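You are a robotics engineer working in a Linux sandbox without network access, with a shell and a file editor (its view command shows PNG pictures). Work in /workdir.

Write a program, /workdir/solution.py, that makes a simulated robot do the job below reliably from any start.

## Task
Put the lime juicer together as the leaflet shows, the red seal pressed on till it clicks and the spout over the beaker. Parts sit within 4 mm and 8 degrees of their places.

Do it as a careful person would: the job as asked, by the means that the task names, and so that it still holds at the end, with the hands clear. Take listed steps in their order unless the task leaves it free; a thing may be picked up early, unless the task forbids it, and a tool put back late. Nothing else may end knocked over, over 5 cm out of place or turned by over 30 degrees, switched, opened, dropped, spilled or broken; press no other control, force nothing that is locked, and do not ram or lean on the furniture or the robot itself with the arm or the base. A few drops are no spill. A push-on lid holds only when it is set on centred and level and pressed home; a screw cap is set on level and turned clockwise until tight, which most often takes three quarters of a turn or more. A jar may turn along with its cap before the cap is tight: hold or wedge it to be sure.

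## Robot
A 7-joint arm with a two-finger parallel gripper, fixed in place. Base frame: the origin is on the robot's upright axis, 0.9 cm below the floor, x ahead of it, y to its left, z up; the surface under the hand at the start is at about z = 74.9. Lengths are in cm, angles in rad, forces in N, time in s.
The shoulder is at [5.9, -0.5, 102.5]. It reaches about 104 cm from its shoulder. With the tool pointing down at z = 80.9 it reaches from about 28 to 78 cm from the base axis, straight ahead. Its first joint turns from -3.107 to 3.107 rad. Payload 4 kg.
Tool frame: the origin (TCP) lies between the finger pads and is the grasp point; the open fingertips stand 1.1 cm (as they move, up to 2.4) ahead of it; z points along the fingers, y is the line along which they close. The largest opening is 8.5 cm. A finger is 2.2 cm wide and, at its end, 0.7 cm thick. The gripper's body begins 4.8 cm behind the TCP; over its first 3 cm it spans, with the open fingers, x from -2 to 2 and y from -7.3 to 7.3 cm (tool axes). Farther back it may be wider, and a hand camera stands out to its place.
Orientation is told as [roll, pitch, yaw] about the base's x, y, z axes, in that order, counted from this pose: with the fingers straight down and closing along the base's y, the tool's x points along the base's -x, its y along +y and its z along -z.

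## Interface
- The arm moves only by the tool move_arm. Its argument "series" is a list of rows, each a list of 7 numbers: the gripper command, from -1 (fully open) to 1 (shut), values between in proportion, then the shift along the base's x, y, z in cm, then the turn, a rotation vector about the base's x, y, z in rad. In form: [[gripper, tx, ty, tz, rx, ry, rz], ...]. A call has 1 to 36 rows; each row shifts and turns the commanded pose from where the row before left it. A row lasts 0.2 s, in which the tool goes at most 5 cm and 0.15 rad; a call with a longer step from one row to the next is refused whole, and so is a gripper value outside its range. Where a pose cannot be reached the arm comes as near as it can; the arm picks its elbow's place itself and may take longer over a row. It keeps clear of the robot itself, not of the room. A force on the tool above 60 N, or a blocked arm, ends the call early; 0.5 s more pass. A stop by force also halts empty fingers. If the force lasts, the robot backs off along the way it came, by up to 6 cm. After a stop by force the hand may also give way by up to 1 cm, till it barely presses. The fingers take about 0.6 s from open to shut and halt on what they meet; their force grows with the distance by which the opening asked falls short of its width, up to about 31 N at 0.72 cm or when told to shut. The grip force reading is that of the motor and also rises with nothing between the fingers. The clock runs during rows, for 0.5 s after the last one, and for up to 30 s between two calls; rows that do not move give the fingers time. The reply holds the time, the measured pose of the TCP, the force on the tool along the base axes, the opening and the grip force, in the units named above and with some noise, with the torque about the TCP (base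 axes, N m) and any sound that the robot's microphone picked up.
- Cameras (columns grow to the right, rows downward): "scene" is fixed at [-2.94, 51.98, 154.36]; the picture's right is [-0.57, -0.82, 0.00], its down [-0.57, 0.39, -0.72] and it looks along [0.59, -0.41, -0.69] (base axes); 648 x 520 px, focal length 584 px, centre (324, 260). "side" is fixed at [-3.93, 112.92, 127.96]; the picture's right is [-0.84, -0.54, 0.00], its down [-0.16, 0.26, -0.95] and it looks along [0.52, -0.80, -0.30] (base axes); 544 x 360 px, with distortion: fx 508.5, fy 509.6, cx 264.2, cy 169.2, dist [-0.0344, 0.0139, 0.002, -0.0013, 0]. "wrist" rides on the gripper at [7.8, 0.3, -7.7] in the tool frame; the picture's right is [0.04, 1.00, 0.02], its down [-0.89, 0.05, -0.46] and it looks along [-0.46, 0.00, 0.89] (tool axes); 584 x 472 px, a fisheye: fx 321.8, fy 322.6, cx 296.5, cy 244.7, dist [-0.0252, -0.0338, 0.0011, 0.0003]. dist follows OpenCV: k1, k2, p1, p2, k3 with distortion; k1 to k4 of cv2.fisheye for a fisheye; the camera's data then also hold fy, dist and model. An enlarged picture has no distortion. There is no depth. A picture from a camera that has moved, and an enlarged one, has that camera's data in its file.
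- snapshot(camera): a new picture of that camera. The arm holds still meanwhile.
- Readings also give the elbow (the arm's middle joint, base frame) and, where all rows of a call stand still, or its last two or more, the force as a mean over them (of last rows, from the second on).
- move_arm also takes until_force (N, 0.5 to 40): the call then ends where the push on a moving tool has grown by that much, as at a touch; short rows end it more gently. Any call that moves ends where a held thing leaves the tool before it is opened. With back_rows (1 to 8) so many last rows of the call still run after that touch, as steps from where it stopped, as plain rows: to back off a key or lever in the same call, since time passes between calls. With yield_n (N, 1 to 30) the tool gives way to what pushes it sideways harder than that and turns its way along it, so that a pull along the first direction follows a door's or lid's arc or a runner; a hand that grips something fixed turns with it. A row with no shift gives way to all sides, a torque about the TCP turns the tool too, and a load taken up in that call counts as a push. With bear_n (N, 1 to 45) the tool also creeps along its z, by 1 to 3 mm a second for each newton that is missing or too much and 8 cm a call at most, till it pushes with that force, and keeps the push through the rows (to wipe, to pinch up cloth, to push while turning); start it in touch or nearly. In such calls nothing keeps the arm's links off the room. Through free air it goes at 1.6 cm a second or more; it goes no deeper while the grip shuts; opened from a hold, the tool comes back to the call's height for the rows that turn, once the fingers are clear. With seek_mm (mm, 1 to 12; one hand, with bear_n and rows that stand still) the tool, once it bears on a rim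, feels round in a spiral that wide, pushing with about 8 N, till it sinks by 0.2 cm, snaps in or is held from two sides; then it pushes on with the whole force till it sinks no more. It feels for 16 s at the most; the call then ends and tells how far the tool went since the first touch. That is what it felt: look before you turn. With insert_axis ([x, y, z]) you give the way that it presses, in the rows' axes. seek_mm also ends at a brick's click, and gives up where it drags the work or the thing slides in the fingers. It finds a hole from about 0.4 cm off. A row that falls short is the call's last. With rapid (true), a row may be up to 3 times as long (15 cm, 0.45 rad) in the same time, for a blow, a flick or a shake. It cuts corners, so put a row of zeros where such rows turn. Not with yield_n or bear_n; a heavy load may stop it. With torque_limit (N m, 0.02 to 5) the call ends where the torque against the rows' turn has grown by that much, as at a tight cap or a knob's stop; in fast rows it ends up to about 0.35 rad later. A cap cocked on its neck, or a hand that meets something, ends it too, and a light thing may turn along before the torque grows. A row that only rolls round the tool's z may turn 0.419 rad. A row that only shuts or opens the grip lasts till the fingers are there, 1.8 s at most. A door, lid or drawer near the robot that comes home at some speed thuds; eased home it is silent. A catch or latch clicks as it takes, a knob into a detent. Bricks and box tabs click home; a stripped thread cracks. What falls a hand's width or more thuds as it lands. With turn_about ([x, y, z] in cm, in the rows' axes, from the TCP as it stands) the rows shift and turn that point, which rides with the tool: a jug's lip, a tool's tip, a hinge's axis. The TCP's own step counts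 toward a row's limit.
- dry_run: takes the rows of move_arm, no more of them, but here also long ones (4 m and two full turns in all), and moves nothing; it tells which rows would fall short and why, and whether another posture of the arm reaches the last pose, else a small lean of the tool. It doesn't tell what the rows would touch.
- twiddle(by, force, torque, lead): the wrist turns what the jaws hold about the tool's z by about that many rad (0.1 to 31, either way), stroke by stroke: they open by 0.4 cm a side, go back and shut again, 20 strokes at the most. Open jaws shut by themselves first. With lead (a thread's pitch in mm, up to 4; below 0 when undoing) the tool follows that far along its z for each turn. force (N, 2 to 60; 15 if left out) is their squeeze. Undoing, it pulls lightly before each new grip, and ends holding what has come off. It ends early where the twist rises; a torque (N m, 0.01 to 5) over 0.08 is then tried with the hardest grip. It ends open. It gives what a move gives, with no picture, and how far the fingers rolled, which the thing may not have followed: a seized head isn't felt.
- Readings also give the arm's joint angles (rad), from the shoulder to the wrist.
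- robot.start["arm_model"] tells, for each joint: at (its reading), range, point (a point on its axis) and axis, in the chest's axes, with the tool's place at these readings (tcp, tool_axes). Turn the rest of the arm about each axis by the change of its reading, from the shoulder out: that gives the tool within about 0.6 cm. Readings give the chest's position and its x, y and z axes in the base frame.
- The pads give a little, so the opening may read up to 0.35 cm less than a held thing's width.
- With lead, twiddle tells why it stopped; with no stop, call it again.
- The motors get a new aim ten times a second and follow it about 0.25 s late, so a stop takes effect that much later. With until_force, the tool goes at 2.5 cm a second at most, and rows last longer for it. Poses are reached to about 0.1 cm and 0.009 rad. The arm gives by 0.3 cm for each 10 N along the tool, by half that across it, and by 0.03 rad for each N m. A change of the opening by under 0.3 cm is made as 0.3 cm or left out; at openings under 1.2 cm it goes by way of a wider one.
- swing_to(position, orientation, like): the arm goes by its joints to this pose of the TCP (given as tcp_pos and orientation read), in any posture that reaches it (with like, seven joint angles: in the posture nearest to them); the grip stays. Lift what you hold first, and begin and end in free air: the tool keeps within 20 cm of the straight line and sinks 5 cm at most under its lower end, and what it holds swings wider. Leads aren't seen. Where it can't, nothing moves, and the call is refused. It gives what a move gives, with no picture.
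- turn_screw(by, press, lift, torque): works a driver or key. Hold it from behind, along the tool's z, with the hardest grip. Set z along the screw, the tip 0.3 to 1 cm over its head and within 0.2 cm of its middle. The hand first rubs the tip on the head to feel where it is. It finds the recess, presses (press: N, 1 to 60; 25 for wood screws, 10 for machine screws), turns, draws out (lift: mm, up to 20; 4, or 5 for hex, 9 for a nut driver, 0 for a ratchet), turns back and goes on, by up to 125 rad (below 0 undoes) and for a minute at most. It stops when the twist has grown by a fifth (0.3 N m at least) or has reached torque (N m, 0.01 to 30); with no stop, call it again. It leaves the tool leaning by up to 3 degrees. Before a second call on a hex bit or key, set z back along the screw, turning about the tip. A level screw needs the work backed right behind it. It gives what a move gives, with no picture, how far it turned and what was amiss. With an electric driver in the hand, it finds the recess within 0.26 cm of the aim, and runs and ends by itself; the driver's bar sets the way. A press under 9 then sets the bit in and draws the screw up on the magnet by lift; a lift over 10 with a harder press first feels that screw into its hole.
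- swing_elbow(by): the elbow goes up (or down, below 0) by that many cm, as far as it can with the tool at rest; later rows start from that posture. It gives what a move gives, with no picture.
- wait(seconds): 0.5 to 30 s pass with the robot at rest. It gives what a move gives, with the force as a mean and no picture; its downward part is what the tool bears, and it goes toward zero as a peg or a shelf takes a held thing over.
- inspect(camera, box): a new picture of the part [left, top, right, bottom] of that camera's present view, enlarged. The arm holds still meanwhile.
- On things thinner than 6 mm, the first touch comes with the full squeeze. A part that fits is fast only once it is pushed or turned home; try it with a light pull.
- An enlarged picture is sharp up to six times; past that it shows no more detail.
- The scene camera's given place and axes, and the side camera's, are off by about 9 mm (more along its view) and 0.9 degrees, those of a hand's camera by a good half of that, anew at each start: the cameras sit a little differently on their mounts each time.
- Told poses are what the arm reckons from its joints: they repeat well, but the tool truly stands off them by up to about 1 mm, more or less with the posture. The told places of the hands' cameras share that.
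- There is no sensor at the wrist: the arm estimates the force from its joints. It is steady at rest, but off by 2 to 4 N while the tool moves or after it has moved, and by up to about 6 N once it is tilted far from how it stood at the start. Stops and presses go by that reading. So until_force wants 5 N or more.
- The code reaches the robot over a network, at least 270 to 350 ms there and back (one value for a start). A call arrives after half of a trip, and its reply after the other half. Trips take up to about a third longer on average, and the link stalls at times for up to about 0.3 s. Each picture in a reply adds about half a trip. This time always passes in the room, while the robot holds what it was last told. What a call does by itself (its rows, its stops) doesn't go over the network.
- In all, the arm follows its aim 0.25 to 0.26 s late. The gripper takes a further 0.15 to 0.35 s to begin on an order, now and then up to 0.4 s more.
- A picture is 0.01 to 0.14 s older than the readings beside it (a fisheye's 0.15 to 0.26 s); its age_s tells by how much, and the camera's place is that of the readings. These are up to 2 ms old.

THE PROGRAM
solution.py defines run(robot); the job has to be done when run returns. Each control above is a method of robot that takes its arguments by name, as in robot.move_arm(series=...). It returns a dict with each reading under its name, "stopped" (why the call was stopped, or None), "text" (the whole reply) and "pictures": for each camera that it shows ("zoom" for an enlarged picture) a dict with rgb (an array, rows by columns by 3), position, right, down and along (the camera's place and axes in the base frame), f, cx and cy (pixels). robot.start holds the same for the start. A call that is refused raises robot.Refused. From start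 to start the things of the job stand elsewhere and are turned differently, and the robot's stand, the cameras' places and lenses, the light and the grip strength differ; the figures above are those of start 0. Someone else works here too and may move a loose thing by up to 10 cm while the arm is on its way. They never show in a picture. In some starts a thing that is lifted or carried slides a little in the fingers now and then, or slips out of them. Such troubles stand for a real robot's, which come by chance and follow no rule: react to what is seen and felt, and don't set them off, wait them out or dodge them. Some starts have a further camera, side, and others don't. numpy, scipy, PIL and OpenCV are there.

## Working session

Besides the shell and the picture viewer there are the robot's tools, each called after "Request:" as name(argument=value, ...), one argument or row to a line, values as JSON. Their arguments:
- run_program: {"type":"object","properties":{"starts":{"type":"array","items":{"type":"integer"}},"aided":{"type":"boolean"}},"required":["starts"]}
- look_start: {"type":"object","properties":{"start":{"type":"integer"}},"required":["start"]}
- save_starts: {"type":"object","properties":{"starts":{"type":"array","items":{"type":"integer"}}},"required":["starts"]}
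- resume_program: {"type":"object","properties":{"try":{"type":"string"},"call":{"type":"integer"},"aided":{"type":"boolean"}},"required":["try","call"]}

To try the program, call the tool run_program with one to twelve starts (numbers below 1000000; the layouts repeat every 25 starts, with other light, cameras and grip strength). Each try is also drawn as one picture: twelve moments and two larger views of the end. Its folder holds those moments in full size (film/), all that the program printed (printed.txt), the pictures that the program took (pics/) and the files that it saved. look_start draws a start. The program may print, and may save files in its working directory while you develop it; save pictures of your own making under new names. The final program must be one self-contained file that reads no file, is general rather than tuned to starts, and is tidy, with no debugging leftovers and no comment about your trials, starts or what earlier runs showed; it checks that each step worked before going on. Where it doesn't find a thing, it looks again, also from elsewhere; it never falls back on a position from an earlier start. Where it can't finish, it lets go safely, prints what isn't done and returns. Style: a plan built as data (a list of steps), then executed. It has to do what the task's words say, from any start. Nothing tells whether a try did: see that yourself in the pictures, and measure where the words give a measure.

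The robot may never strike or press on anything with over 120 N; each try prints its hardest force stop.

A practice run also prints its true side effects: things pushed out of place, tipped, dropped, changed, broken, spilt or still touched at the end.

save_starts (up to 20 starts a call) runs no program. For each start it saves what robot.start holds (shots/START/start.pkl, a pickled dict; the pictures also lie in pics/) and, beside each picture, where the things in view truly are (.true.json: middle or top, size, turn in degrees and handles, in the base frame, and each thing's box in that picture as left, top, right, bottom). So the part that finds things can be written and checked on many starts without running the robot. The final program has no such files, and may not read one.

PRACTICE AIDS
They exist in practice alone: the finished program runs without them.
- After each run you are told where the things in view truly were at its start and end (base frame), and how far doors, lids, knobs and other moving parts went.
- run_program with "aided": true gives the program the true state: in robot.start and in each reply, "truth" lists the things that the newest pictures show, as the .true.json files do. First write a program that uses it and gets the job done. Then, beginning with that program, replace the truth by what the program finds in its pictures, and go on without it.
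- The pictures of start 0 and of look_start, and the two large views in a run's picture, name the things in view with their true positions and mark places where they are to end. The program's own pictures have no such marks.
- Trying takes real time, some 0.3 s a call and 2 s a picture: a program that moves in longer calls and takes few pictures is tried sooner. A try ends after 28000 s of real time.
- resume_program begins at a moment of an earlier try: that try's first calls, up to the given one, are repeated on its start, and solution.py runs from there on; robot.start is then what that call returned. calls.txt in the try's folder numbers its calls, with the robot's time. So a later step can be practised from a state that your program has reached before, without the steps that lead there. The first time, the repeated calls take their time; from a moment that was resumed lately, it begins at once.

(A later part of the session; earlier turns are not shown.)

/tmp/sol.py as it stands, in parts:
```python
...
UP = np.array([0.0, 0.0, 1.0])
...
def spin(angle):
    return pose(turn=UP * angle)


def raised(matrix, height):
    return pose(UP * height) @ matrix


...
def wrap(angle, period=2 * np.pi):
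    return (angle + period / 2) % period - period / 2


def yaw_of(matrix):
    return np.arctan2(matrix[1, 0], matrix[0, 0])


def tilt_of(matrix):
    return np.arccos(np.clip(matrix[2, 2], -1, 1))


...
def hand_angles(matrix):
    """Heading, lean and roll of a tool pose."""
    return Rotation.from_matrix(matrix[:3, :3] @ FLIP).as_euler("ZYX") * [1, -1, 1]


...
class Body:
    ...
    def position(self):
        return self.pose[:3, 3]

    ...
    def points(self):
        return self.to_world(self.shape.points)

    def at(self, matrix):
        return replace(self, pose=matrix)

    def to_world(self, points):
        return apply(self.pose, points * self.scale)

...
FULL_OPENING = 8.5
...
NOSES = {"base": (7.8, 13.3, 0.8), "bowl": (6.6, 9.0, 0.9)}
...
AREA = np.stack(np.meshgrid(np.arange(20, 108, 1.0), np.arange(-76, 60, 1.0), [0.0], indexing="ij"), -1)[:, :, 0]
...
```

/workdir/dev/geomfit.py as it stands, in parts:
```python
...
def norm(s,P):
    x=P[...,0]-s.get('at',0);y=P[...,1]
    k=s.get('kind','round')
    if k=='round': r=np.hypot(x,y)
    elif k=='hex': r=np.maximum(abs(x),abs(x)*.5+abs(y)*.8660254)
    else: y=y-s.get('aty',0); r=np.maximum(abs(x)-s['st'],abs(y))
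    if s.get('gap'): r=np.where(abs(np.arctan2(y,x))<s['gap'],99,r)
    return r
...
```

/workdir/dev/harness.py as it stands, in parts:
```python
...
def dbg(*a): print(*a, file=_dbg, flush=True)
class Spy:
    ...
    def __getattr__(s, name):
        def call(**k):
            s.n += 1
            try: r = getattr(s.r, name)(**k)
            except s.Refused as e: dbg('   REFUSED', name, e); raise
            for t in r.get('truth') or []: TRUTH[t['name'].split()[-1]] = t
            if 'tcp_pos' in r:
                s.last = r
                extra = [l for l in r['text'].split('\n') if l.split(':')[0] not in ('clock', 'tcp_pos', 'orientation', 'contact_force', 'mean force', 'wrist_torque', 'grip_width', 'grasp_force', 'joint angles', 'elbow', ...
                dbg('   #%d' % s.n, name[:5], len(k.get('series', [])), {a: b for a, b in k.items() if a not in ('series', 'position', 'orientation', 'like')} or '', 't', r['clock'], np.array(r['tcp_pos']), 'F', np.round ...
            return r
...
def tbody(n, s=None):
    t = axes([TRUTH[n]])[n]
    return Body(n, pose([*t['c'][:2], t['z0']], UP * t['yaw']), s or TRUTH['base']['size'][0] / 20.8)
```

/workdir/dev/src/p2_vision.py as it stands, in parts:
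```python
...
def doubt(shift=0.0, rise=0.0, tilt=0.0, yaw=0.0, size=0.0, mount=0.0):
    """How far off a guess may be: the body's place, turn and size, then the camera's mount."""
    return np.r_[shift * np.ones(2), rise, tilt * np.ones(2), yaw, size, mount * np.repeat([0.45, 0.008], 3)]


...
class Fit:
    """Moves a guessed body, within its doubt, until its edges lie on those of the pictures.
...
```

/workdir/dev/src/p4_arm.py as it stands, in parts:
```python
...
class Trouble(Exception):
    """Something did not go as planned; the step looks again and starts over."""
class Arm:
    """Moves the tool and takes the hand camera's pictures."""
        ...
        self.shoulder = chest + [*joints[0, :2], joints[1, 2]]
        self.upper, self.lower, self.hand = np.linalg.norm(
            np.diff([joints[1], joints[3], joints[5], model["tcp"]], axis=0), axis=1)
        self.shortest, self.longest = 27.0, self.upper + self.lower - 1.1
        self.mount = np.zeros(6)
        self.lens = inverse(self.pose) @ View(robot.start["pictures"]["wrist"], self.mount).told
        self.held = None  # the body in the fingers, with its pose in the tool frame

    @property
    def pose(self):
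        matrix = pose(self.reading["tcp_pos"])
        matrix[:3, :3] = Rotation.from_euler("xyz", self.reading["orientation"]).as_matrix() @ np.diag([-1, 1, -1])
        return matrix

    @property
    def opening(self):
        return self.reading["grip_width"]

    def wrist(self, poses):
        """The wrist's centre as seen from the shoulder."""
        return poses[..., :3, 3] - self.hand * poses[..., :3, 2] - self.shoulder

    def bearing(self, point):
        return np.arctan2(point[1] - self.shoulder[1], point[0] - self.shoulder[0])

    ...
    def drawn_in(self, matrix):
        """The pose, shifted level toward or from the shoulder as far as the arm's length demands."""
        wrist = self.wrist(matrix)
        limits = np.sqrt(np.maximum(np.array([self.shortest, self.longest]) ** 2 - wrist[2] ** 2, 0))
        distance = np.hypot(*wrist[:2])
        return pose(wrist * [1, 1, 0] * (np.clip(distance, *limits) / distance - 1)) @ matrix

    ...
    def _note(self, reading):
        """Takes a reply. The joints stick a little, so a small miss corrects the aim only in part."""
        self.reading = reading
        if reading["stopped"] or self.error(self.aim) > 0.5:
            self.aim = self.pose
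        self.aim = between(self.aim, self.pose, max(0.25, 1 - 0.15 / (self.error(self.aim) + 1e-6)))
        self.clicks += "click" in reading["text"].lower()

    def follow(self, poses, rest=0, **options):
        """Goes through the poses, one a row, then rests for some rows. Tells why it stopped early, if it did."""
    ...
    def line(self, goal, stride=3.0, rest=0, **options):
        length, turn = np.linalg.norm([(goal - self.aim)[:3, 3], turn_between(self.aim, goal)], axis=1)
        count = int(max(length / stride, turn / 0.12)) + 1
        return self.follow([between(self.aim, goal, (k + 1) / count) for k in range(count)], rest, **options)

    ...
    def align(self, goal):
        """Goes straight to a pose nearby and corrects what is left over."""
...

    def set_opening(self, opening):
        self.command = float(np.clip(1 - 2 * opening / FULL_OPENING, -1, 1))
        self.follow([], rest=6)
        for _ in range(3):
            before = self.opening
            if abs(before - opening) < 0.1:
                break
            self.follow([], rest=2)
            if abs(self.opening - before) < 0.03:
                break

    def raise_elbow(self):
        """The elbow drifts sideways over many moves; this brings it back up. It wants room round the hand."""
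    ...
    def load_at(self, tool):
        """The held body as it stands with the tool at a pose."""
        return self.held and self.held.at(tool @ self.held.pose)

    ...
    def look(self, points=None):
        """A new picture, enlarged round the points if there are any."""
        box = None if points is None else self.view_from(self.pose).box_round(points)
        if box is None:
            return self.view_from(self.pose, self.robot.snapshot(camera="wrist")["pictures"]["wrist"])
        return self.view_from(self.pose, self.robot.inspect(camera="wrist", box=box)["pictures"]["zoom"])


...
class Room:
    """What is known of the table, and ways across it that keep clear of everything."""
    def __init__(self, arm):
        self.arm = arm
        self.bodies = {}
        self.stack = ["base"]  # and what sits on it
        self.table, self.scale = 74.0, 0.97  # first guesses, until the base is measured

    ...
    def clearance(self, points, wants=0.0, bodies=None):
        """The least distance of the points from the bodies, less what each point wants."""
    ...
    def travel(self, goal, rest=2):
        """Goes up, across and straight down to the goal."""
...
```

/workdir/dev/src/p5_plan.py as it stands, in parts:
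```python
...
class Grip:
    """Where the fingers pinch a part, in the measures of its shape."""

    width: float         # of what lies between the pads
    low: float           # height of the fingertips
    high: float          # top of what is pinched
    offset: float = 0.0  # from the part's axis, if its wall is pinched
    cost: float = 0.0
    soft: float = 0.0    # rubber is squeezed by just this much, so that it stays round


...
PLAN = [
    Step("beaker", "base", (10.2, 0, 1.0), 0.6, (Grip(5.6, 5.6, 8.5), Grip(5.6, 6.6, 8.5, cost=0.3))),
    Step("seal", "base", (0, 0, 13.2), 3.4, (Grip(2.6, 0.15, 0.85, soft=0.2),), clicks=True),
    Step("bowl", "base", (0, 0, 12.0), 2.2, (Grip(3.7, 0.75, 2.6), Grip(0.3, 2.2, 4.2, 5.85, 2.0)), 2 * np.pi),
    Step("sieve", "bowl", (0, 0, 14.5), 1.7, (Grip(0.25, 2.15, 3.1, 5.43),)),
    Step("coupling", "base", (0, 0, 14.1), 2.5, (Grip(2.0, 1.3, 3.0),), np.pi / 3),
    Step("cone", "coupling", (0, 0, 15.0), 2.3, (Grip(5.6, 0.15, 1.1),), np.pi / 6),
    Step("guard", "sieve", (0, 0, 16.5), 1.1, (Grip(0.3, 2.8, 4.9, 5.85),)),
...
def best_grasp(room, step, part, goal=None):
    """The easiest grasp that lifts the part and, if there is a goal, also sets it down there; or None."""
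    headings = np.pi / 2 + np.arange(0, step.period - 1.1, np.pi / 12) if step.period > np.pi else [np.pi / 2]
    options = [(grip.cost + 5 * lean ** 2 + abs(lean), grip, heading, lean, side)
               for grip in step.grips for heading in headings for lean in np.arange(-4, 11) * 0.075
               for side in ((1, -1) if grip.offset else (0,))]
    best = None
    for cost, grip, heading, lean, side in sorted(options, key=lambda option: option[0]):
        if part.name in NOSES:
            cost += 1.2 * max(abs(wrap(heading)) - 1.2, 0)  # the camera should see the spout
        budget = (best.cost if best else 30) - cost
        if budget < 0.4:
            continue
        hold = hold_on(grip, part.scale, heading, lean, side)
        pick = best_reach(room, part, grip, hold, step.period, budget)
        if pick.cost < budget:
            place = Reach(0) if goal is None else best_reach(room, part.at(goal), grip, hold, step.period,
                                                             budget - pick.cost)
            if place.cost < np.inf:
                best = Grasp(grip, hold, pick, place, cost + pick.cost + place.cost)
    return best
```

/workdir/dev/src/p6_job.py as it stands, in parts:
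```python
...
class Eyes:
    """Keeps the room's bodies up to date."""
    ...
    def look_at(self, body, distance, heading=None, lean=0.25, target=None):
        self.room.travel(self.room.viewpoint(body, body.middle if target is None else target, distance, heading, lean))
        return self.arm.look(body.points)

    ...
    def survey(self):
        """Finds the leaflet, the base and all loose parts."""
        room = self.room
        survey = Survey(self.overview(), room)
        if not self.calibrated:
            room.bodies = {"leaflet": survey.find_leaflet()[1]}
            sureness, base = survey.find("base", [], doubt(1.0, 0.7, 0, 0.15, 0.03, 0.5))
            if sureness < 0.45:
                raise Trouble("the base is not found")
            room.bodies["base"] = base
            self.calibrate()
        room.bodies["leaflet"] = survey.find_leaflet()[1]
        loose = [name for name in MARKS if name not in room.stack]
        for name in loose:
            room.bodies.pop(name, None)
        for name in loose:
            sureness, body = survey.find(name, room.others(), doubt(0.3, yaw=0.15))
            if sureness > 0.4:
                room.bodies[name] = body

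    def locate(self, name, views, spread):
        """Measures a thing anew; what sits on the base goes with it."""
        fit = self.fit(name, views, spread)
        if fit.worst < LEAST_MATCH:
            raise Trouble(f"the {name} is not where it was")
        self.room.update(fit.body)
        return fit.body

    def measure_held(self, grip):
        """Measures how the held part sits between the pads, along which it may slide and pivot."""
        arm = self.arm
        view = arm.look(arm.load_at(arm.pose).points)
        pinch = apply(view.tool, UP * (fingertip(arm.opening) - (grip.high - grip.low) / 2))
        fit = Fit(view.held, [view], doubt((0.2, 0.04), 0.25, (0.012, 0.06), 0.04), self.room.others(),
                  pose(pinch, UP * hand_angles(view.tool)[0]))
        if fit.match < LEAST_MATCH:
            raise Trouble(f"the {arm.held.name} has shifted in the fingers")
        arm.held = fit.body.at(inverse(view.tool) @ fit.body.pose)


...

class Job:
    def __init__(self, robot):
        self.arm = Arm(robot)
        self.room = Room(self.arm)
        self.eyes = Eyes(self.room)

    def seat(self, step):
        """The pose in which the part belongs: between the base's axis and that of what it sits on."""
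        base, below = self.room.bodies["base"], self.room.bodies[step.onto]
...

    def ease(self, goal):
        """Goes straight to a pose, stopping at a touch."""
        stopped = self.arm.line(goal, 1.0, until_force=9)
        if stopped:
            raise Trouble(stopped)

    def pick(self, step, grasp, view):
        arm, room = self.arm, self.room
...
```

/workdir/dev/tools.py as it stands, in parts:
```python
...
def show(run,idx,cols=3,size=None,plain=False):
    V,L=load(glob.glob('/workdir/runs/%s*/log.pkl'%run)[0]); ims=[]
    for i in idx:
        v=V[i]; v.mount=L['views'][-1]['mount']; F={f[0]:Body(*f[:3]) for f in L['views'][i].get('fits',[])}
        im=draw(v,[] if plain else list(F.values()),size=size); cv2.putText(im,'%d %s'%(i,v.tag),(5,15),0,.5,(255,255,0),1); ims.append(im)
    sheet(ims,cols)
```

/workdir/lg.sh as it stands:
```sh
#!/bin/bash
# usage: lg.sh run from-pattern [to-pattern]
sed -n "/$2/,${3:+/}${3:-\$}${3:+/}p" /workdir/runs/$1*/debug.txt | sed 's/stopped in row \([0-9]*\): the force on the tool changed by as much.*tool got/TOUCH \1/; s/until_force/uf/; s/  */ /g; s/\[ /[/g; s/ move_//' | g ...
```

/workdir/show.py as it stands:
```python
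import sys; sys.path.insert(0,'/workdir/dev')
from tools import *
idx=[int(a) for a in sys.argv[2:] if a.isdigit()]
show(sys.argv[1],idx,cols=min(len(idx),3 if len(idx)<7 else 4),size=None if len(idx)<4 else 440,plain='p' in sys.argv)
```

```bash
cd /workdir
python - <<'EOF'
p='/workdir/dev/src/p4_arm.py'; s=open(p).read()
s=s.replace('''        self.clicks += "click" in reading["text"].lower()
''','''        heard = reading["text"].partition("heard:")[2].partition("\\n")[0]
        self.clicks += "snap" in heard or "click" in heard
''')
s=s.replace('''    def wrist(self, poses):''','''    @property
    def push(self):
        """How hard the tool presses down."""
        return self.reading["contact_force"][2]

    def wrist(self, poses):''')
s=s.replace('''    def set_opening(''','''    def ease(self, goal):
        """Goes straight to a pose and expects to touch nothing on the way."""
        stopped = self.line(goal, 1.0, until_force=9)
        if stopped:
            raise Trouble(stopped)

    def set_opening(''')
s=s.replace('''        self.stack = ["base"]''','''        self.footprints = []  # points of the table on which things have stood
        self.stack = ["base"]''')
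s+='''
    def free_places(self, part):
        """Poses on the bare table, within easy reach, in which the part could be set down; the best first."""
        arm, others = self.arm, self.others(part.name)
        table = cv2.convexHull(np.float32(np.concatenate(self.footprints)))
        ranked = []
        for place in AREA[::2, ::2].reshape(-1, 3) + UP * self.table:
            if cv2.pointPolygonTest(table, tuple(place[:2]), True) > 4:
                goal = pose(place, UP * (yaw_of(part.pose) + arm.bearing(place) - arm.bearing(part.position)))
                free = self.clearance(part.at(goal).points[::6], bodies=others)
                distance = np.hypot(*(place - arm.shoulder)[:2])
                if free > 1.0:
                    ranked.append((0.08 * abs(distance - 52) + 0.01 * np.linalg.norm(place - part.position) - free, goal))
        return [goal for _, goal in sorted(ranked, key=lambda pair: pair[0])]
'''
open(p,'w').write(s)

p='/workdir/dev/src/p5_plan.py'; s=open(p).read()
s=s.replace("soft=0.2)","soft=0.27)").replace("(0, 0, 14.5)","(0, 0, 14.55)").replace("(0, 0, 15.0), 2.3, (Grip(5.6,","(0, 0, 15.3), 2.0, (Grip(5.5,")
s=s.replace('''    soft: float = 0.0 ''','''    heading: float = np.pi / 2  # of the hand, if the pads have to lie on flats or ribs
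    soft: float = 0.0 ''')
s=s.replace("Grip(5.5, 0.15, 1.1)","Grip(5.5, 0.15, 1.1, heading=np.pi / 12)")
s=s.replace('''    headings = np.pi / 2 + np.arange(0, step.period - 1.1, np.pi / 12) if step.period > np.pi else [np.pi / 2]
    options = [(grip.cost + 5 * lean ** 2 + abs(lean), grip, heading, lean, side)
''','''    headings = np.arange(24) * np.pi / 12 if part.name in NOSES else [0]
    options = [(grip.cost + 5 * lean ** 2 + abs(lean), grip, grip.heading + heading, lean, side)
''')
open(p,'w').write(s)

p='/workdir/dev/src/p6_job.py'; s=open(p).read()
s=s.replace('''                room.bodies[name] = body

''','''                room.bodies[name] = body
        room.footprints += [body.points[:, :2] for body in room.others()]

''')
s=s.replace('''        fit = Fit(view.held, [view], doubt((0.2, 0.04), 0.25, (0.012, 0.06), 0.04), self.room.others(),
                  pose(pinch, UP * hand_angles(view.tool)[0]))
''','''        squashed = replace(view.held, scale=view.held.scale * (1 - grip.soft / grip.width / 4))
        fit = Fit(squashed, [view], doubt((0.2, 0.04), 0.25, (0.012, 0.06), 0.04), self.room.others(),
                  pose(pinch, UP * hand_angles(view.tool)[0]))
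''')
s=s.replace("arm.held = fit.body.at(inverse","arm.held = arm.held.at(inverse")
s=s[:s.index('class Job:')]+'''ATTEMPTS = 6
NUDGES = [(0, 0), (0, 0), (0.13, 0), (-0.07, 0.11), (-0.07, -0.11)]  # tried in turn when a part does not go in
PRESS = Grip(1.5, 1.0, 1.1)  # the fingertips on the seal, one on each side of the shaft
HARDEST_PRESS = 50.0


class Job:
    def __init__(self, robot):
        self.arm = Arm(robot)
        self.room = Room(self.arm)
        self.eyes = Eyes(self.room)
        self.grasp = None

    def seat(self, step):
        """The pose in which the part belongs: between the base's axis and that of what it sits on."""
        base, below = self.room.bodies["base"], self.room.bodies[step.onto]
        shift = (below.position - base.position) * [0.6, 0.6, 0]
        return pose(base.to_world(np.array(step.seat)) + shift, UP * yaw_of(base.pose))

    def is_seated(self, step):
        part, seat = self.room.bodies[step.part], self.seat(step)
        twist = wrap(yaw_of(part.pose) - yaw_of(seat), step.period) if step.period else 0.0
        return np.linalg.norm(part.position - seat[:3, 3]) < 0.28 and tilt_of(part.pose) < 0.06 and abs(twist) < 0.13

    def tool_for(self, goal):
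        return goal @ inverse(self.arm.held.pose)

    def pick(self, step, grasp, view):
        arm, room = self.arm, self.room
        part, hold, grip = room.bodies[step.part], grasp.hold, grasp.grip
        part.pose = part.pose @ spin(grasp.pick.turn)
        above = part.height - grip.low + 1.0
        room.travel(raised(part.pose @ hold, above + 3))
        part = self.eyes.locate(part.name, [view, arm.look(part.points)], doubt(0.1, 0.05, yaw=0.03))
        arm.set_opening(grasp.pick.opening)
        arm.ease(raised(part.pose @ hold, above))
        arm.ease(raised(part.pose @ hold, 0.3))
        part = self.eyes.locate(part.name, [arm.look(part.points)], doubt(0.05, yaw=0.005))
        arm.align(part.pose @ hold)
        arm.set_opening(grip.soft and grip.width * part.scale - grip.soft)
        if abs(arm.opening - grip.width * part.scale) > 0.45 or arm.opening < 0.15:
            raise Trouble(f"the fingers missed the {part.name}")
        arm.held, self.grasp = room.bodies.pop(part.name).at(inverse(arm.pose) @ part.pose), grasp
        arm.ease(raised(arm.aim, 1.5))

    def lower(self, goal):
        """Lowers the held part gently until it touches; tells how far above the goal it stopped."""
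        self.arm.line(self.tool_for(raised(goal, -0.15)), 0.15, rest=1, until_force=6)
        return self.arm.load_at(self.arm.pose).position[2] - goal[2, 3]

    def release(self, opening):
        arm = self.arm
        part = arm.load_at(arm.pose)
        self.room.bodies[part.name], arm.held = part, None
        arm.set_opening(opening)
        arm.line(raised(arm.aim, max(part.top + 5.5 - arm.pose[2, 3], 3)), 1.5, rest=1)

    def insert(self, step):
        arm, room, eyes, grasp = self.arm, self.room, self.eyes, self.grasp
        turn = grasp.place.turn
        goal = self.seat(step) @ spin(turn)
        room.travel(self.tool_for(raised(goal, room.skyline + 3 - goal[2, 3])))
        arm.raise_elbow()
        for nudge in [None, *NUDGES]:
            eyes.measure_held(grasp.grip)
            eyes.locate("base", [arm.look(room.bodies["base"].points)], doubt(0.1, 0.03, yaw=0.005))
            goal = self.seat(step) @ spin(turn)
            if nudge is None:
                arm.ease(self.tool_for(raised(goal, step.depth + 1.0)))
                continue
            goal = pose((*nudge, 0)) @ goal
            arm.align(self.tool_for(raised(goal, step.depth + 0.5)))
            if self.lower(goal) < 0.4:
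                return self.release(grasp.place.opening)
            arm.line(self.tool_for(raised(goal, step.depth + 1.0)), 0.5, rest=1)
            if step.part == "cone":  # its socket lies under every second rib
                turn += step.period * (1 if turn == grasp.place.turn else -1)
                arm.align(self.tool_for(raised(self.seat(step) @ spin(turn), step.depth + 1.0)))
        raise Trouble(f"the {step.part} does not go in")

    def set_aside(self, step, view):
        """Moves a part that is hard to reach to a place from which it can be carried to its seat."""
        arm, room = self.arm, self.room
        part = room.bodies[step.part]
        for goal in room.free_places(part)[:40:8]:
            grasp = best_grasp(room, step, part, goal)
            if grasp:
                self.pick(step, grasp, view)
                room.travel(self.tool_for(raised(goal, 10)))
                self.eyes.measure_held(grasp.grip)
                arm.ease(self.tool_for(raised(goal, 0.8)))
                self.lower(goal)
                return self.release(grasp.place.opening)
        raise Trouble(f"the hand cannot get at the {step.part}")

    def press(self, step):
        """Presses the seal down, harder and harder, until it clicks."""
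        arm, part = self.arm, self.room.bodies[step.part].at(self.seat(step))
        grasp = best_grasp(self.room, replace(step, grips=(PRESS,), period=np.pi / 3), part)
        if grasp is None:
            raise Trouble(f"the hand cannot get at the {step.part}")
        tool = part.pose @ spin(grasp.pick.turn) @ grasp.hold
        self.room.travel(raised(tool, step.depth + 1.0))
        arm.set_opening(PRESS.width * part.scale)
        arm.align(raised(tool, step.depth))
        arm.ease(raised(tool, 0.6))
        arm.line(raised(tool, -0.1), 0.15, rest=1, until_force=6)
        for _ in range(12):
            if arm.clicks or arm.push > HARDEST_PRESS:
                break
            arm.follow([raised(arm.aim, -0.17)], rest=2)
        arm.follow([raised(arm.aim, 0.03 * arm.push)], rest=1)
        arm.line(raised(arm.aim, step.depth + 2), 1.0, rest=1)
        if not arm.clicks:
            raise Trouble(f"the {step.part} does not click")

    def check_seat(self, step):
        arm, room, eyes = self.arm, self.room, self.eyes
        arm.set_opening(FULL_OPENING)
        part = room.bodies[step.part]
        views = [arm.look(part.points), eyes.look_at(part, 20, lean=0.6)]
        eyes.locate("base", [arm.look(room.bodies["base"].points)], doubt(0.1, 0.03, yaw=0.01))
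        eyes.locate(part.name, views, doubt(0.15, 0.3, 0.05, 0.1))
        if not self.is_seated(step):
            raise Trouble(f"the {step.part} does not sit right")

    def carry_out(self, step):
        arm, room, eyes = self.arm, self.room, self.eyes
        while not arm.held:
            if step.part not in room.bodies:
                raise Trouble(f"the {step.part} is not found")
            view = eyes.look_at(room.bodies[step.part], 22)
            arm.raise_elbow()
            part = eyes.locate(step.part, [view], doubt(0.4, yaw=0.2))
            grasp = best_grasp(room, step, part, self.seat(step))
            if grasp and (grasp.cost < 4.5 or self.grasp):
                self.pick(step, grasp, view)
            elif self.grasp:
                raise Trouble(f"the hand cannot carry the {step.part} to its seat")
            else:
                self.set_aside(step, view)
                arm.set_opening(FULL_OPENING)
        self.insert(step)
        if step.clicks:
            self.press(step)
        self.check_seat(step)
        room.stack.append(step.part)

    def recover(self):
        """Backs off upward and looks at the whole table again."""
        arm = self.arm
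        if arm.held and ("left the" in str(arm.reading["stopped"]) or arm.opening < max(self.grasp.grip.width * arm.held.scale - 0.6, 0.15)):
            arm.held = None
        if not arm.held:
            arm.set_opening(max(arm.opening, 1.2))
        arm.line(arm.drawn_in(raised(arm.aim, max(self.room.skyline + 10 - arm.pose[2, 3], 0))), 1.5, rest=1)
        if not arm.held:
            arm.set_opening(FULL_OPENING)
        self.eyes.survey()

    def complete(self, step):
        """Tries a step until it has worked; tells whether it did."""
        self.grasp, self.arm.clicks = None, 0
        for attempt in range(ATTEMPTS):
            try:
                if attempt:
                    self.recover()
                elif not self.eyes.calibrated:
                    self.eyes.survey()
                self.carry_out(step)
                return True
            except (Trouble, self.arm.robot.Refused) as trouble:
                print(f"{step.part}: {str(trouble)[:70]}")
        return False


def run(robot):
    job = Job(robot)
    for number, step in enumerate(PLAN):
        if not job.complete(step):
            print("Not done:", ", ".join(left.part for left in PLAN[number:]))
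            break
'''
open(p,'w').write(s)
p='/workdir/dev/harness.py'; s=open(p).read()
s=s.replace("'chest axes', ","'chest axes', 'stops so far', ")
open(p,'w').write(s)
EOF
cat >> dev/trace.py <<'EOF'
    b = tbody('base') if 'base' in TRUTH else None
    if b:
        out = []
        for st in PLAN:
            if st.part not in TRUTH: continue
            p = tbody(st.part); d = p.position - b.to_world(np.array(st.seat)); tw = np.degrees(wrap(yaw_of(p.pose) - yaw_of(b.pose), max(st.period, np.pi / 3))) if st.period else 0
            out.append('%s %.2f/%+.2f/%d/%d' % (st.part[:4], np.hypot(*d[:2]), d[2], TRUTH[st.part]['tilt'], tw))
        dbg('RESULT', ' '.join(out))
EOF
cat > sm.sh <<'EOF'
#!/bin/bash
for d in /workdir/runs/$1*; do echo "== $(basename $d) $(grep '^END' $d/debug.txt) $(grep '^RESULT' $d/debug.txt)"; awk '/>> carry_out/{s=$3} /TROUBLE|REFUSED|Error|heard: [^s]|>> set_aside/{sub(/.*q3 [-0-9.]*/,""); print "   " s ":" substr($0,1,150)} />> lower/{if($3>.4&&s!="cone")print "   " s ": blocked " $3}' $d/debug.txt; done
EOF
chmod +x sm.sh; ./build.sh
```

```text
1586 solution.py
```

Request:
run_program(
  starts=[113,104,106,117],
  aided=true,
)

```text
start 113: the program ran to its end; ended at 499 s after 260 calls; force stops 0; side effects: none; picture: runs/015_start113/film.png
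truly, at the start (base frame, cm): juicer base middle [56.9, -5.3, 82.7], turned -104.0 degrees; juice beaker middle [72.0, -7.4, 78.8], turned -19.0 degrees; juice bowl middle [67.1, 25.0, 76.8], turned 131.0 degrees; pulp sieve middle [59.8, -27.4, 76.2], turned 144.0 degrees; drive coupling middle [72.4, -1.4, 76.3], turned 121.0 degrees; reamer cone middle [40.4, -0.7, 76.9], turned -114.0 degrees; splash guard middle [39.5, -17.9, 77.1], turned 28.0 degrees; juicer lid middle [44.4, 30.6, 76.4], turned 157.0 degrees; shaft seal middle [51.0, 15.4, 75.2], turned 62.0 degrees
truly, at the end (base frame, cm): juicer base middle [56.9, -5.3, 82.7], turned -104.0 degrees; juice beaker middle [55.4, -11.4, 79.8], turned -119.0 degrees; juice bowl middle [57.3, -3.6, 88.3], turned -104.0 degrees; pulp sieve middle [57.6, -2.0, 90.3], turned 161.0 degrees; drive coupling middle [57.7, -1.9, 89.9], turned 137.0 degrees; reamer cone middle [57.8, -1.9, 91.7], turned -103.0 degrees; splash guard middle [57.7, -2.0, 93.1], turned 45.0 degrees; juicer lid middle [57.8, -2.0, 96.5], turned 114.0 degrees; shaft seal middle [57.7, -2.0, 87.9], turned 47.0 degrees

start 104: the program ran to its end; ended at 756 s after 375 calls; force stops 0; side effects: none; picture: runs/015_start104/film.png
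truly, at the start (base frame, cm): juicer base middle [64.9, -19.3, 82.7], turned -90.0 degrees; juice beaker middle [46.3, -19.1, 78.7], turned -113.0 degrees; juice bowl middle [68.6, -47.7, 76.5], turned 65.0 degrees; pulp sieve middle [48.6, -41.0, 76.0], turned 172.0 degrees; drive coupling middle [51.5, -23.8, 76.0], turned -39.0 degrees; reamer cone middle [80.4, -29.7, 76.7], turned 85.0 degrees; splash guard middle [71.6, 3.6, 76.9], turned 7.0 degrees; juicer lid middle [64.2, 26.0, 76.2], turned 115.0 degrees; shaft seal middle [55.5, -0.2, 74.9], turned 85.0 degrees
truly, at the end (base frame, cm): juicer base middle [64.9, -19.3, 82.7], turned -90.0 degrees; juice beaker middle [65.0, -25.8, 79.7], turned -167.0 degrees; juice bowl middle [65.0, -17.4, 88.5], turned -90.0 degrees; pulp sieve middle [64.9, -15.7, 90.6], turned -143.0 degrees; drive coupling middle [64.9, -15.7, 90.1], turned 30.0 degrees; reamer cone middle [64.9, -15.7, 92.0], turned 90.0 degrees; splash guard middle [64.9, -15.6, 93.4], turned -23.0 degrees; juicer lid middle [64.9, -15.6, 97.0], turned 71.0 degrees; shaft seal middle [64.9, -15.7, 88.1], turned 69.0 degrees
bowl: stopped in row 4: the held thing left the tool; the commanded pose is 
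bowl: stopped in row 8: the held thing left the tool; the commanded pose is 
lid: the base is not where it was
lid: the lid is not found
lid: the lid is not found
lid: the lid is not found
lid: the lid is not found
lid: the lid is not found
Not done: lid

start 106: the program ran to its end; ended at 348 s after 163 calls; force stops 0; side effects: none; picture: runs/015_start106/film.png
truly, at the start (base frame, cm): juicer base middle [64.7, -8.4, 81.1], turned -92.0 degrees; juice beaker middle [45.9, -13.9, 77.2], turned 0.0 degrees; juice bowl middle [61.6, 40.3, 75.1], turned 36.0 degrees; pulp sieve middle [41.5, 31.5, 74.6], turned 148.0 degrees; drive coupling middle [46.2, 7.6, 74.6], turned 70.0 degrees; reamer cone middle [55.4, 10.9, 75.2], turned -113.0 degrees; splash guard middle [82.4, -29.2, 75.5], turned -120.0 degrees; juicer lid middle [52.9, -29.8, 74.8], turned 96.0 degrees; shaft seal middle [48.5, -1.4, 73.5], turned -176.0 degrees
truly, at the end (base frame, cm): juicer base middle [64.7, -8.4, 81.1], turned -92.0 degrees; juice beaker middle [64.5, -14.9, 78.1], turned -77.0 degrees; juice bowl middle [61.6, 40.3, 75.1], turned 36.0 degrees; pulp sieve middle [41.5, 31.5, 74.6], turned 148.0 degrees; drive coupling middle [46.2, 7.6, 74.6], turned 70.0 degrees; reamer cone middle [55.4, 10.9, 75.2], turned -113.0 degrees; splash guard middle [82.4, -29.2, 75.5], turned -120.0 degrees; juicer lid middle [52.9, -29.8, 74.8], turned 96.0 degrees; shaft seal middle [64.7, -4.9, 86.4], turned 140.0 degrees
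seal: the seal does not click
seal: the seal is not found
seal: the seal is not found
seal: the seal is not found
seal: the seal is not found
seal: the seal is not found
Not done: seal, bowl, sieve, coupling, cone, guard, lid

start 117: the program ran to its end; ended at 254 s after 114 calls; force stops 0; side effects: none; picture: runs/015_start117/film.png
truly, at the start (base frame, cm): juicer base middle [76.3, 0.6, 82.1], turned -81.0 degrees; juice beaker middle [43.7, 14.3, 78.3], turned -146.0 degrees; juice bowl middle [62.7, 37.2, 76.2], turned 91.0 degrees; pulp sieve middle [44.5, 29.6, 75.7], turned -108.0 degrees; drive coupling middle [64.3, -11.8, 75.8], turned -123.0 degrees; reamer cone middle [47.4, 6.7, 76.4], turned -169.0 degrees; splash guard middle [54.2, -3.3, 76.6], turned 151.0 degrees; juicer lid middle [62.3, -31.6, 75.9], turned 84.0 degrees; shaft seal middle [40.6, 7.7, 74.7], turned -68.0 degrees
truly, at the end (base frame, cm): juicer base middle [69.8, -5.7, 82.1], turned -81.0 degrees; juice beaker middle [53.2, -51.9, 2.9], turned 83.0 degrees; juice bowl middle [62.7, 37.2, 76.2], turned 91.0 degrees; pulp sieve middle [44.5, 29.6, 75.7], turned -108.0 degrees; drive coupling middle [64.3, -11.8, 75.8], turned -123.0 degrees; reamer cone middle [47.4, 6.7, 76.4], turned -169.0 degrees; splash guard middle [54.2, -3.3, 76.6], turned 151.0 degrees; juicer lid middle [62.3, -31.6, 75.9], turned 84.0 degrees; shaft seal middle [40.6, 7.7, 74.7], turned -68.0 degrees
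beaker: the base is not where it was
beaker: stopped in row 6: the held thing left the tool; the commanded pose is 
beaker: the beaker is not found
beaker: the beaker is not found
beaker: the beaker is not found
beaker: the beaker is not found
Not done: beaker, seal, bowl, sieve, coupling, cone, guard, lid
```

```bash
cd /workdir && ./sm.sh 015
```

```text
== 015_start104 END cpu 71 RESULT beak 0.14/+0.00/0/0 seal 0.00/-0.00/0/0 bowl 0.10/+0.00/0/0 siev 0.00/+0.05/0/0 coup 0.00/+0.00/0/0 cone 0.00/+0.00/0/0 guar 0.10/+0.00/0/0 lid 0.10/-0.05/0/0
   bowl:>> set_aside bowl cpu 26
   bowl:!! TROUBLE stopped in row 4: the held thing left the tool; the commanded pose is now the measured one
   bowl: heard: thud stopped in row 8: the held thing left the tool; the commanded pose is now the measured one
   bowl:!! TROUBLE stopped in row 8: the held thing left the tool; the commanded pose is now the measured one
   lid:!! TROUBLE the base is not where it was
   lid:!! TROUBLE the lid is not found
   lid:!! TROUBLE the lid is not found
   lid:!! TROUBLE the lid is not found
   lid:!! TROUBLE the lid is not found
   lid:!! TROUBLE the lid is not found
== 015_start106 END cpu 63 RESULT beak 0.10/-0.07/0/0 seal 0.13/+0.14/0/0 bowl 44.52/-11.60/0/127 siev 43.27/-14.06/0/0 coup 22.46/-13.63/0/-17 cone 18.44/-14.79/0/-21 guar 29.95/-15.94/0/0 lid 27.56/-20.15/0/0
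   seal:!! TROUBLE the seal does not click
   seal:!! TROUBLE the seal is not found
   seal:!! TROUBLE the seal is not found
   seal:!! TROUBLE the seal is not found
   seal:!! TROUBLE the seal is not found
   seal:!! TROUBLE the seal is not found
== 015_start113 END cpu 40 RESULT beak 0.08/+0.03/0/0 seal 0.11/+0.04/0/0 bowl 0.11/+0.00/0/0 siev 0.18/+0.04/0/0 coup 0.05/-0.03/0/1 cone 0.05/+0.01/0/1 guar 0.11/-0.04/0/0 lid 0.11/-0.05/0/0
== 015_start117 END cpu 62 RESULT beak 43.71/-75.95/90/0 seal 30.38/-12.50/0/0 bowl 38.50/-11.37/0/172 siev 40.42/-13.78/0/0 coup 10.68/-13.35/0/17 cone 23.66/-14.49/0/-28 guar 15.10/-15.63/0/0 lid 30.08/-19.75/0/0
   :!! TROUBLE the base is not where it was
   beaker: heard: thud stopped in row 6: the held thing left the tool; the commanded pose is now the measured one
   beaker:!! TROUBLE stopped in row 6: the held thing left the tool; the commanded pose is now the measured one
   beaker: heard: thud, thud
   beaker:!! TROUBLE the beaker is not found
   beaker:!! TROUBLE the beaker is not found
   beaker:!! TROUBLE the beaker is not found
   beaker:!! TROUBLE the beaker is not found
```

```bash
cd /workdir && ./lg.sh 015_start117 'pick beaker' 'recover' | tail -9; echo; ./lg.sh 015_start104 'set_aside' 'carry_out sieve' | grep -B4 -A3 'TROUBLE\|find bowl' | grep -v 'find [^b]\|leaflet'; ./lg.sh 015_start104 'set_aside' 'carry_out sieve' | grep best_grasp; echo; ./lg.sh 015_start106 'insert seal' 'recover' | tail -24; ./lg.sh 015_start104 'check_seat lid' 'recover'
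```

```text
FIT beaker locate<pick views [21] m 0.72/0.73 n 144 d [0.02 -0.01 0. ] rot [0. 0. -0.] | vs truth [-0.02 0.07 0.02]
 #54 2 t 130.8 [43.66 14.36 81.56] F [-0.4 -0.8 0.7] w 7.32 0.0 q3 0.152
 #55 6 t 133.5 [43.68 14.36 81.6 ] F [-0.2 -0.9 0.8] w 5.2 70.8 q3 0.152
 #56 2 t 134.8 [43.68 14.36 81.6 ] F [-0.3 -0.9 0.8] w 5.2 69.9 q3 0.152
 #57 2 {'uf': 9} t 136.3 [43.65 14.35 83.05] F [0.7 -1.6 -1.1] w 5.2 70.4 q3 0.159
>> insert beaker cpu 26
 #58 25 t 138.3 [43.59 14.35 97.82] F [-0.2 -0.5 -0.2] w 2.16 2.5 q3 0.183 heard: thud stopped in row 6: the held thing left the tool; the commanded pose is now the measured one
!! TROUBLE stopped in row 6: the held thing left the tool; the commanded pose is now the measured one
>> recover cpu 26

 #99 6 t 221.0 [67.56 -49.05 77.72] F [0.6 1.6 -0.8] w 3.57 72.1 q3 -0.288
 #100 2 t 222.3 [67.56 -49.06 77.72] F [0.1 1.6 -0.8] w 3.57 71.9 q3 -0.288
 #101 2 {'uf': 9} t 223.7 [67.56 -49.02 79.24] F [0.7 1. -1.8] w 3.57 71.8 q3 -0.288
 #102 33 t 225.7 [67.5 -48.99 87.59] F [-0.6 1.7 -0.6] w 0.0 55.0 q3 -0.283 stopped in row 4: the held thing left the tool; the commanded pose is now the measured one
!! TROUBLE stopped in row 4: the held thing left the tool; the commanded pose is now the measured one
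>> recover cpu 27
 #103 6 t 228.1 [67.5 -48.99 87.59] F [-0.4 1.8 -0.7] w 1.2 0.0 q3 -0.283
 #104 11 t 231.2 [64.58 -46.32 100.94] F [1.8 2.2 0.2] w 1.2 0.0 q3 -0.279
--
 #113 8 t 249.2 [55.48 28.43 114.02] F [-0. 0.6 -0.1] w 8.49 0.0 q3 -0.682
 #114 swing 0 t 252.1 [55.42 28.41 114.01] F [-0.3 0.3 0.3] w 8.49 0.1 q3 -0.021
 #116 8 t 255.1 [32.71 34.98 114.05] F [-0.6 1.4 -1.1] w 8.49 0.1 q3 -0.222
>> find bowl 0.73 [66.83 -48.31 74.52] | vs truth [-0.12 0.57 0.02] yaw 0.0
--
 #128 2 t 290.1 [66.59 -48.76 77.67] F [0.2 2.2 -0.3] w 3.69 70.9 q3 0.124
 #129 2 {'uf': 9} t 291.6 [66.57 -48.77 79.14] F [-0.1 1.9 -1.8] w 3.69 70.4 q3 0.126
>> insert bowl cpu 36
 #130 30 t 294.8 [64.67 -46.94 96.92] F [-0.5 0.6 -0.2] w 0.0 2.9 q3 0.127 heard: thud stopped in row 8: the held thing left the tool; the commanded pose is now the measured one
!! TROUBLE stopped in row 8: the held thing left the tool; the commanded pose is now the measured one
>> recover cpu 37
 #131 6 t 297.3 [64.68 -46.95 96.9 ] F [-0.2 0.7 0.2] w 1.2 0.1 q3 0.126
 #132 4 t 299.0 [63.64 -45.95 100.99] F [-0.4 0.4 0.1] w 1.2 0.1 q3 0.124
--
 #138 8 t 311.2 [45.41 -6.74 113.95] F [-0.5 2.1 -0.2] w 8.52 0.0 q3 0.014
 #140 8 t 314.2 [62.12 10.3 113.95] F [0.3 2.4 -0.4] w 8.52 0.1 q3 -0.145
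 #142 8 t 317.2 [42.82 24.1 113.98] F [-0.4 1.9 -0.3] w 8.52 0.0 q3 -0.326
>> find bowl 0.75 [66.38 -48.55 74.52] | vs truth [0.03 0.19 0.02] yaw -2.5
>> best_grasp cost 2.77 Grip(width=3.7, low=0.75, high=2.6, offset=0.0, cost=0.0, heading=1.5707963267948966, soft=0.0) lean 0.30 pick [1.11 0. 5.7 ] place [0.78 0. 5.7 ]
>> best_grasp cost 5.00 Grip(width=3.7, low=0.75, high=2.6, offset=0.0, cost=0.0, heading=1.5707963267948966, soft=0.0) lean 0.30 pick [1.19 0. 5.7 ] place [3.06 0. 5.7 ]
>> best_grasp cost 3.54 Grip(width=3.7, low=0.75, high=2.6, offset=0.0, cost=0.0, heading=1.5707963267948966, soft=0.0) lean 0.30 pick [1.33 0. 5.7 ] place [1.46 0. 5.7 ]

 #74 4 t 171.5 [64.66 -4.94 92.47] F [2.1 0.5 0.4] w 4.56 0.0 q3 -0.209
>> press seal cpu 23
>> best_grasp cost 0.40 Grip(width=1.5, low=1.0, high=1.1, offset=0.0, cost=0.0, heading=1.5707963267948966, soft=0.0) lean -0.00 pick [0.4 0. 3.5] place [0. 0. 8.5]
 #75 3 t 172.9 [64.81 -5.05 93.65] F [2.3 -0.2 0.4] w 4.56 0.0 q3 -0.208
 #76 6 t 175.6 [64.81 -5.05 93.64] F [1.6 0.9 0. ] w 1.44 0.1 q3 -0.209
 #77 2 t 176.8 [64.78 -5. 92.64] F [1.5 0.1 0.7] w 1.44 0.1 q3 -0.202
 #78 3 {'uf': 9} t 178.8 [64.77 -4.98 89.88] F [2. -0.1 0.4] w 1.44 0.1 q3 -0.197
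 #79 6 {'uf': 6} t 180.9 [64.8 -5.05 89.24] F [1.9 -1. 2.9] w 1.44 0.0 q3 -0.199
 #80 3 t 182.3 [64.83 -5.04 89.24] F [1.3 -1.2 5.6] w 1.44 0.1 q3 -0.199
 #81 3 t 183.8 [64.82 -5.03 89.24] F [1.5 -1.8 8. ] w 1.44 0.6 q3 -0.197
 #82 3 t 185.3 [64.82 -5.03 89.24] F [1.2 -1.8 9.4] w 1.44 0.2 q3 -0.197
 #83 3 t 186.7 [64.83 -5.05 89.23] F [0.5 -0.8 11.5] w 1.44 0.2 q3 -0.199
 #84 3 t 188.2 [64.84 -5.05 89.23] F [-0.6 -0.6 14.5] w 1.44 0.6 q3 -0.199
 #85 3 t 189.7 [64.84 -5.06 89.22] F [-1.1 -0.6 16. ] w 1.44 0.2 q3 -0.199
 #86 3 t 191.2 [64.84 -5.06 89.22] F [-2.1 -0.5 18.9] w 1.44 0.2 q3 -0.199
 #87 3 t 192.6 [64.85 -5.06 89.22] F [-3.1 -0.5 21.8] w 1.44 0.2 q3 -0.199
 #88 3 t 194.1 [64.85 -5.06 89.21] F [-3.6 -0.5 23.2] w 1.48 0.3 q3 -0.199
 #89 3 t 195.5 [64.85 -5.06 89.21] F [-4.6 -0.4 26.1] w 1.48 0.5 q3 -0.199
 #90 3 t 197.0 [64.85 -5.06 89.21] F [-5.6 -0.4 28.8] w 1.48 1.2 q3 -0.199
 #91 3 t 198.5 [64.85 -5.05 89.2 ] F [-6.2 -0.4 30.3] w 1.48 1.1 q3 -0.199
 #92 2 t 199.8 [64.85 -5.06 89.22] F [-2.5 -0.5 19.3] w 1.48 0.9 q3 -0.199
 #93 7 t 202.0 [64.78 -5.04 93.44] F [-0.5 0.2 -2. ] w 1.44 0.1 q3 -0.199
!! TROUBLE the seal does not click
>> recover cpu 23
>> check_seat lid cpu 60
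 #303 6 t 634.6 [64.79 -15.5 104.15] F [-1.1 1.8 0.2] w 8.52 0.1 q3 -0.035
 #305 6 t 637.3 [61.17 -14.54 106.15] F [-1. 2.9 -2.4] w 8.52 0.1 q3 -0.051
FIT base locate<check_seat views [106] m 0.00/0.00 n 10 d [0. 0. 0.] rot [0. 0. 0.] | vs truth [-0.03 0.09 0.09] yaw 0.1
!! TROUBLE the base is not where it was
>> recover cpu 60
```

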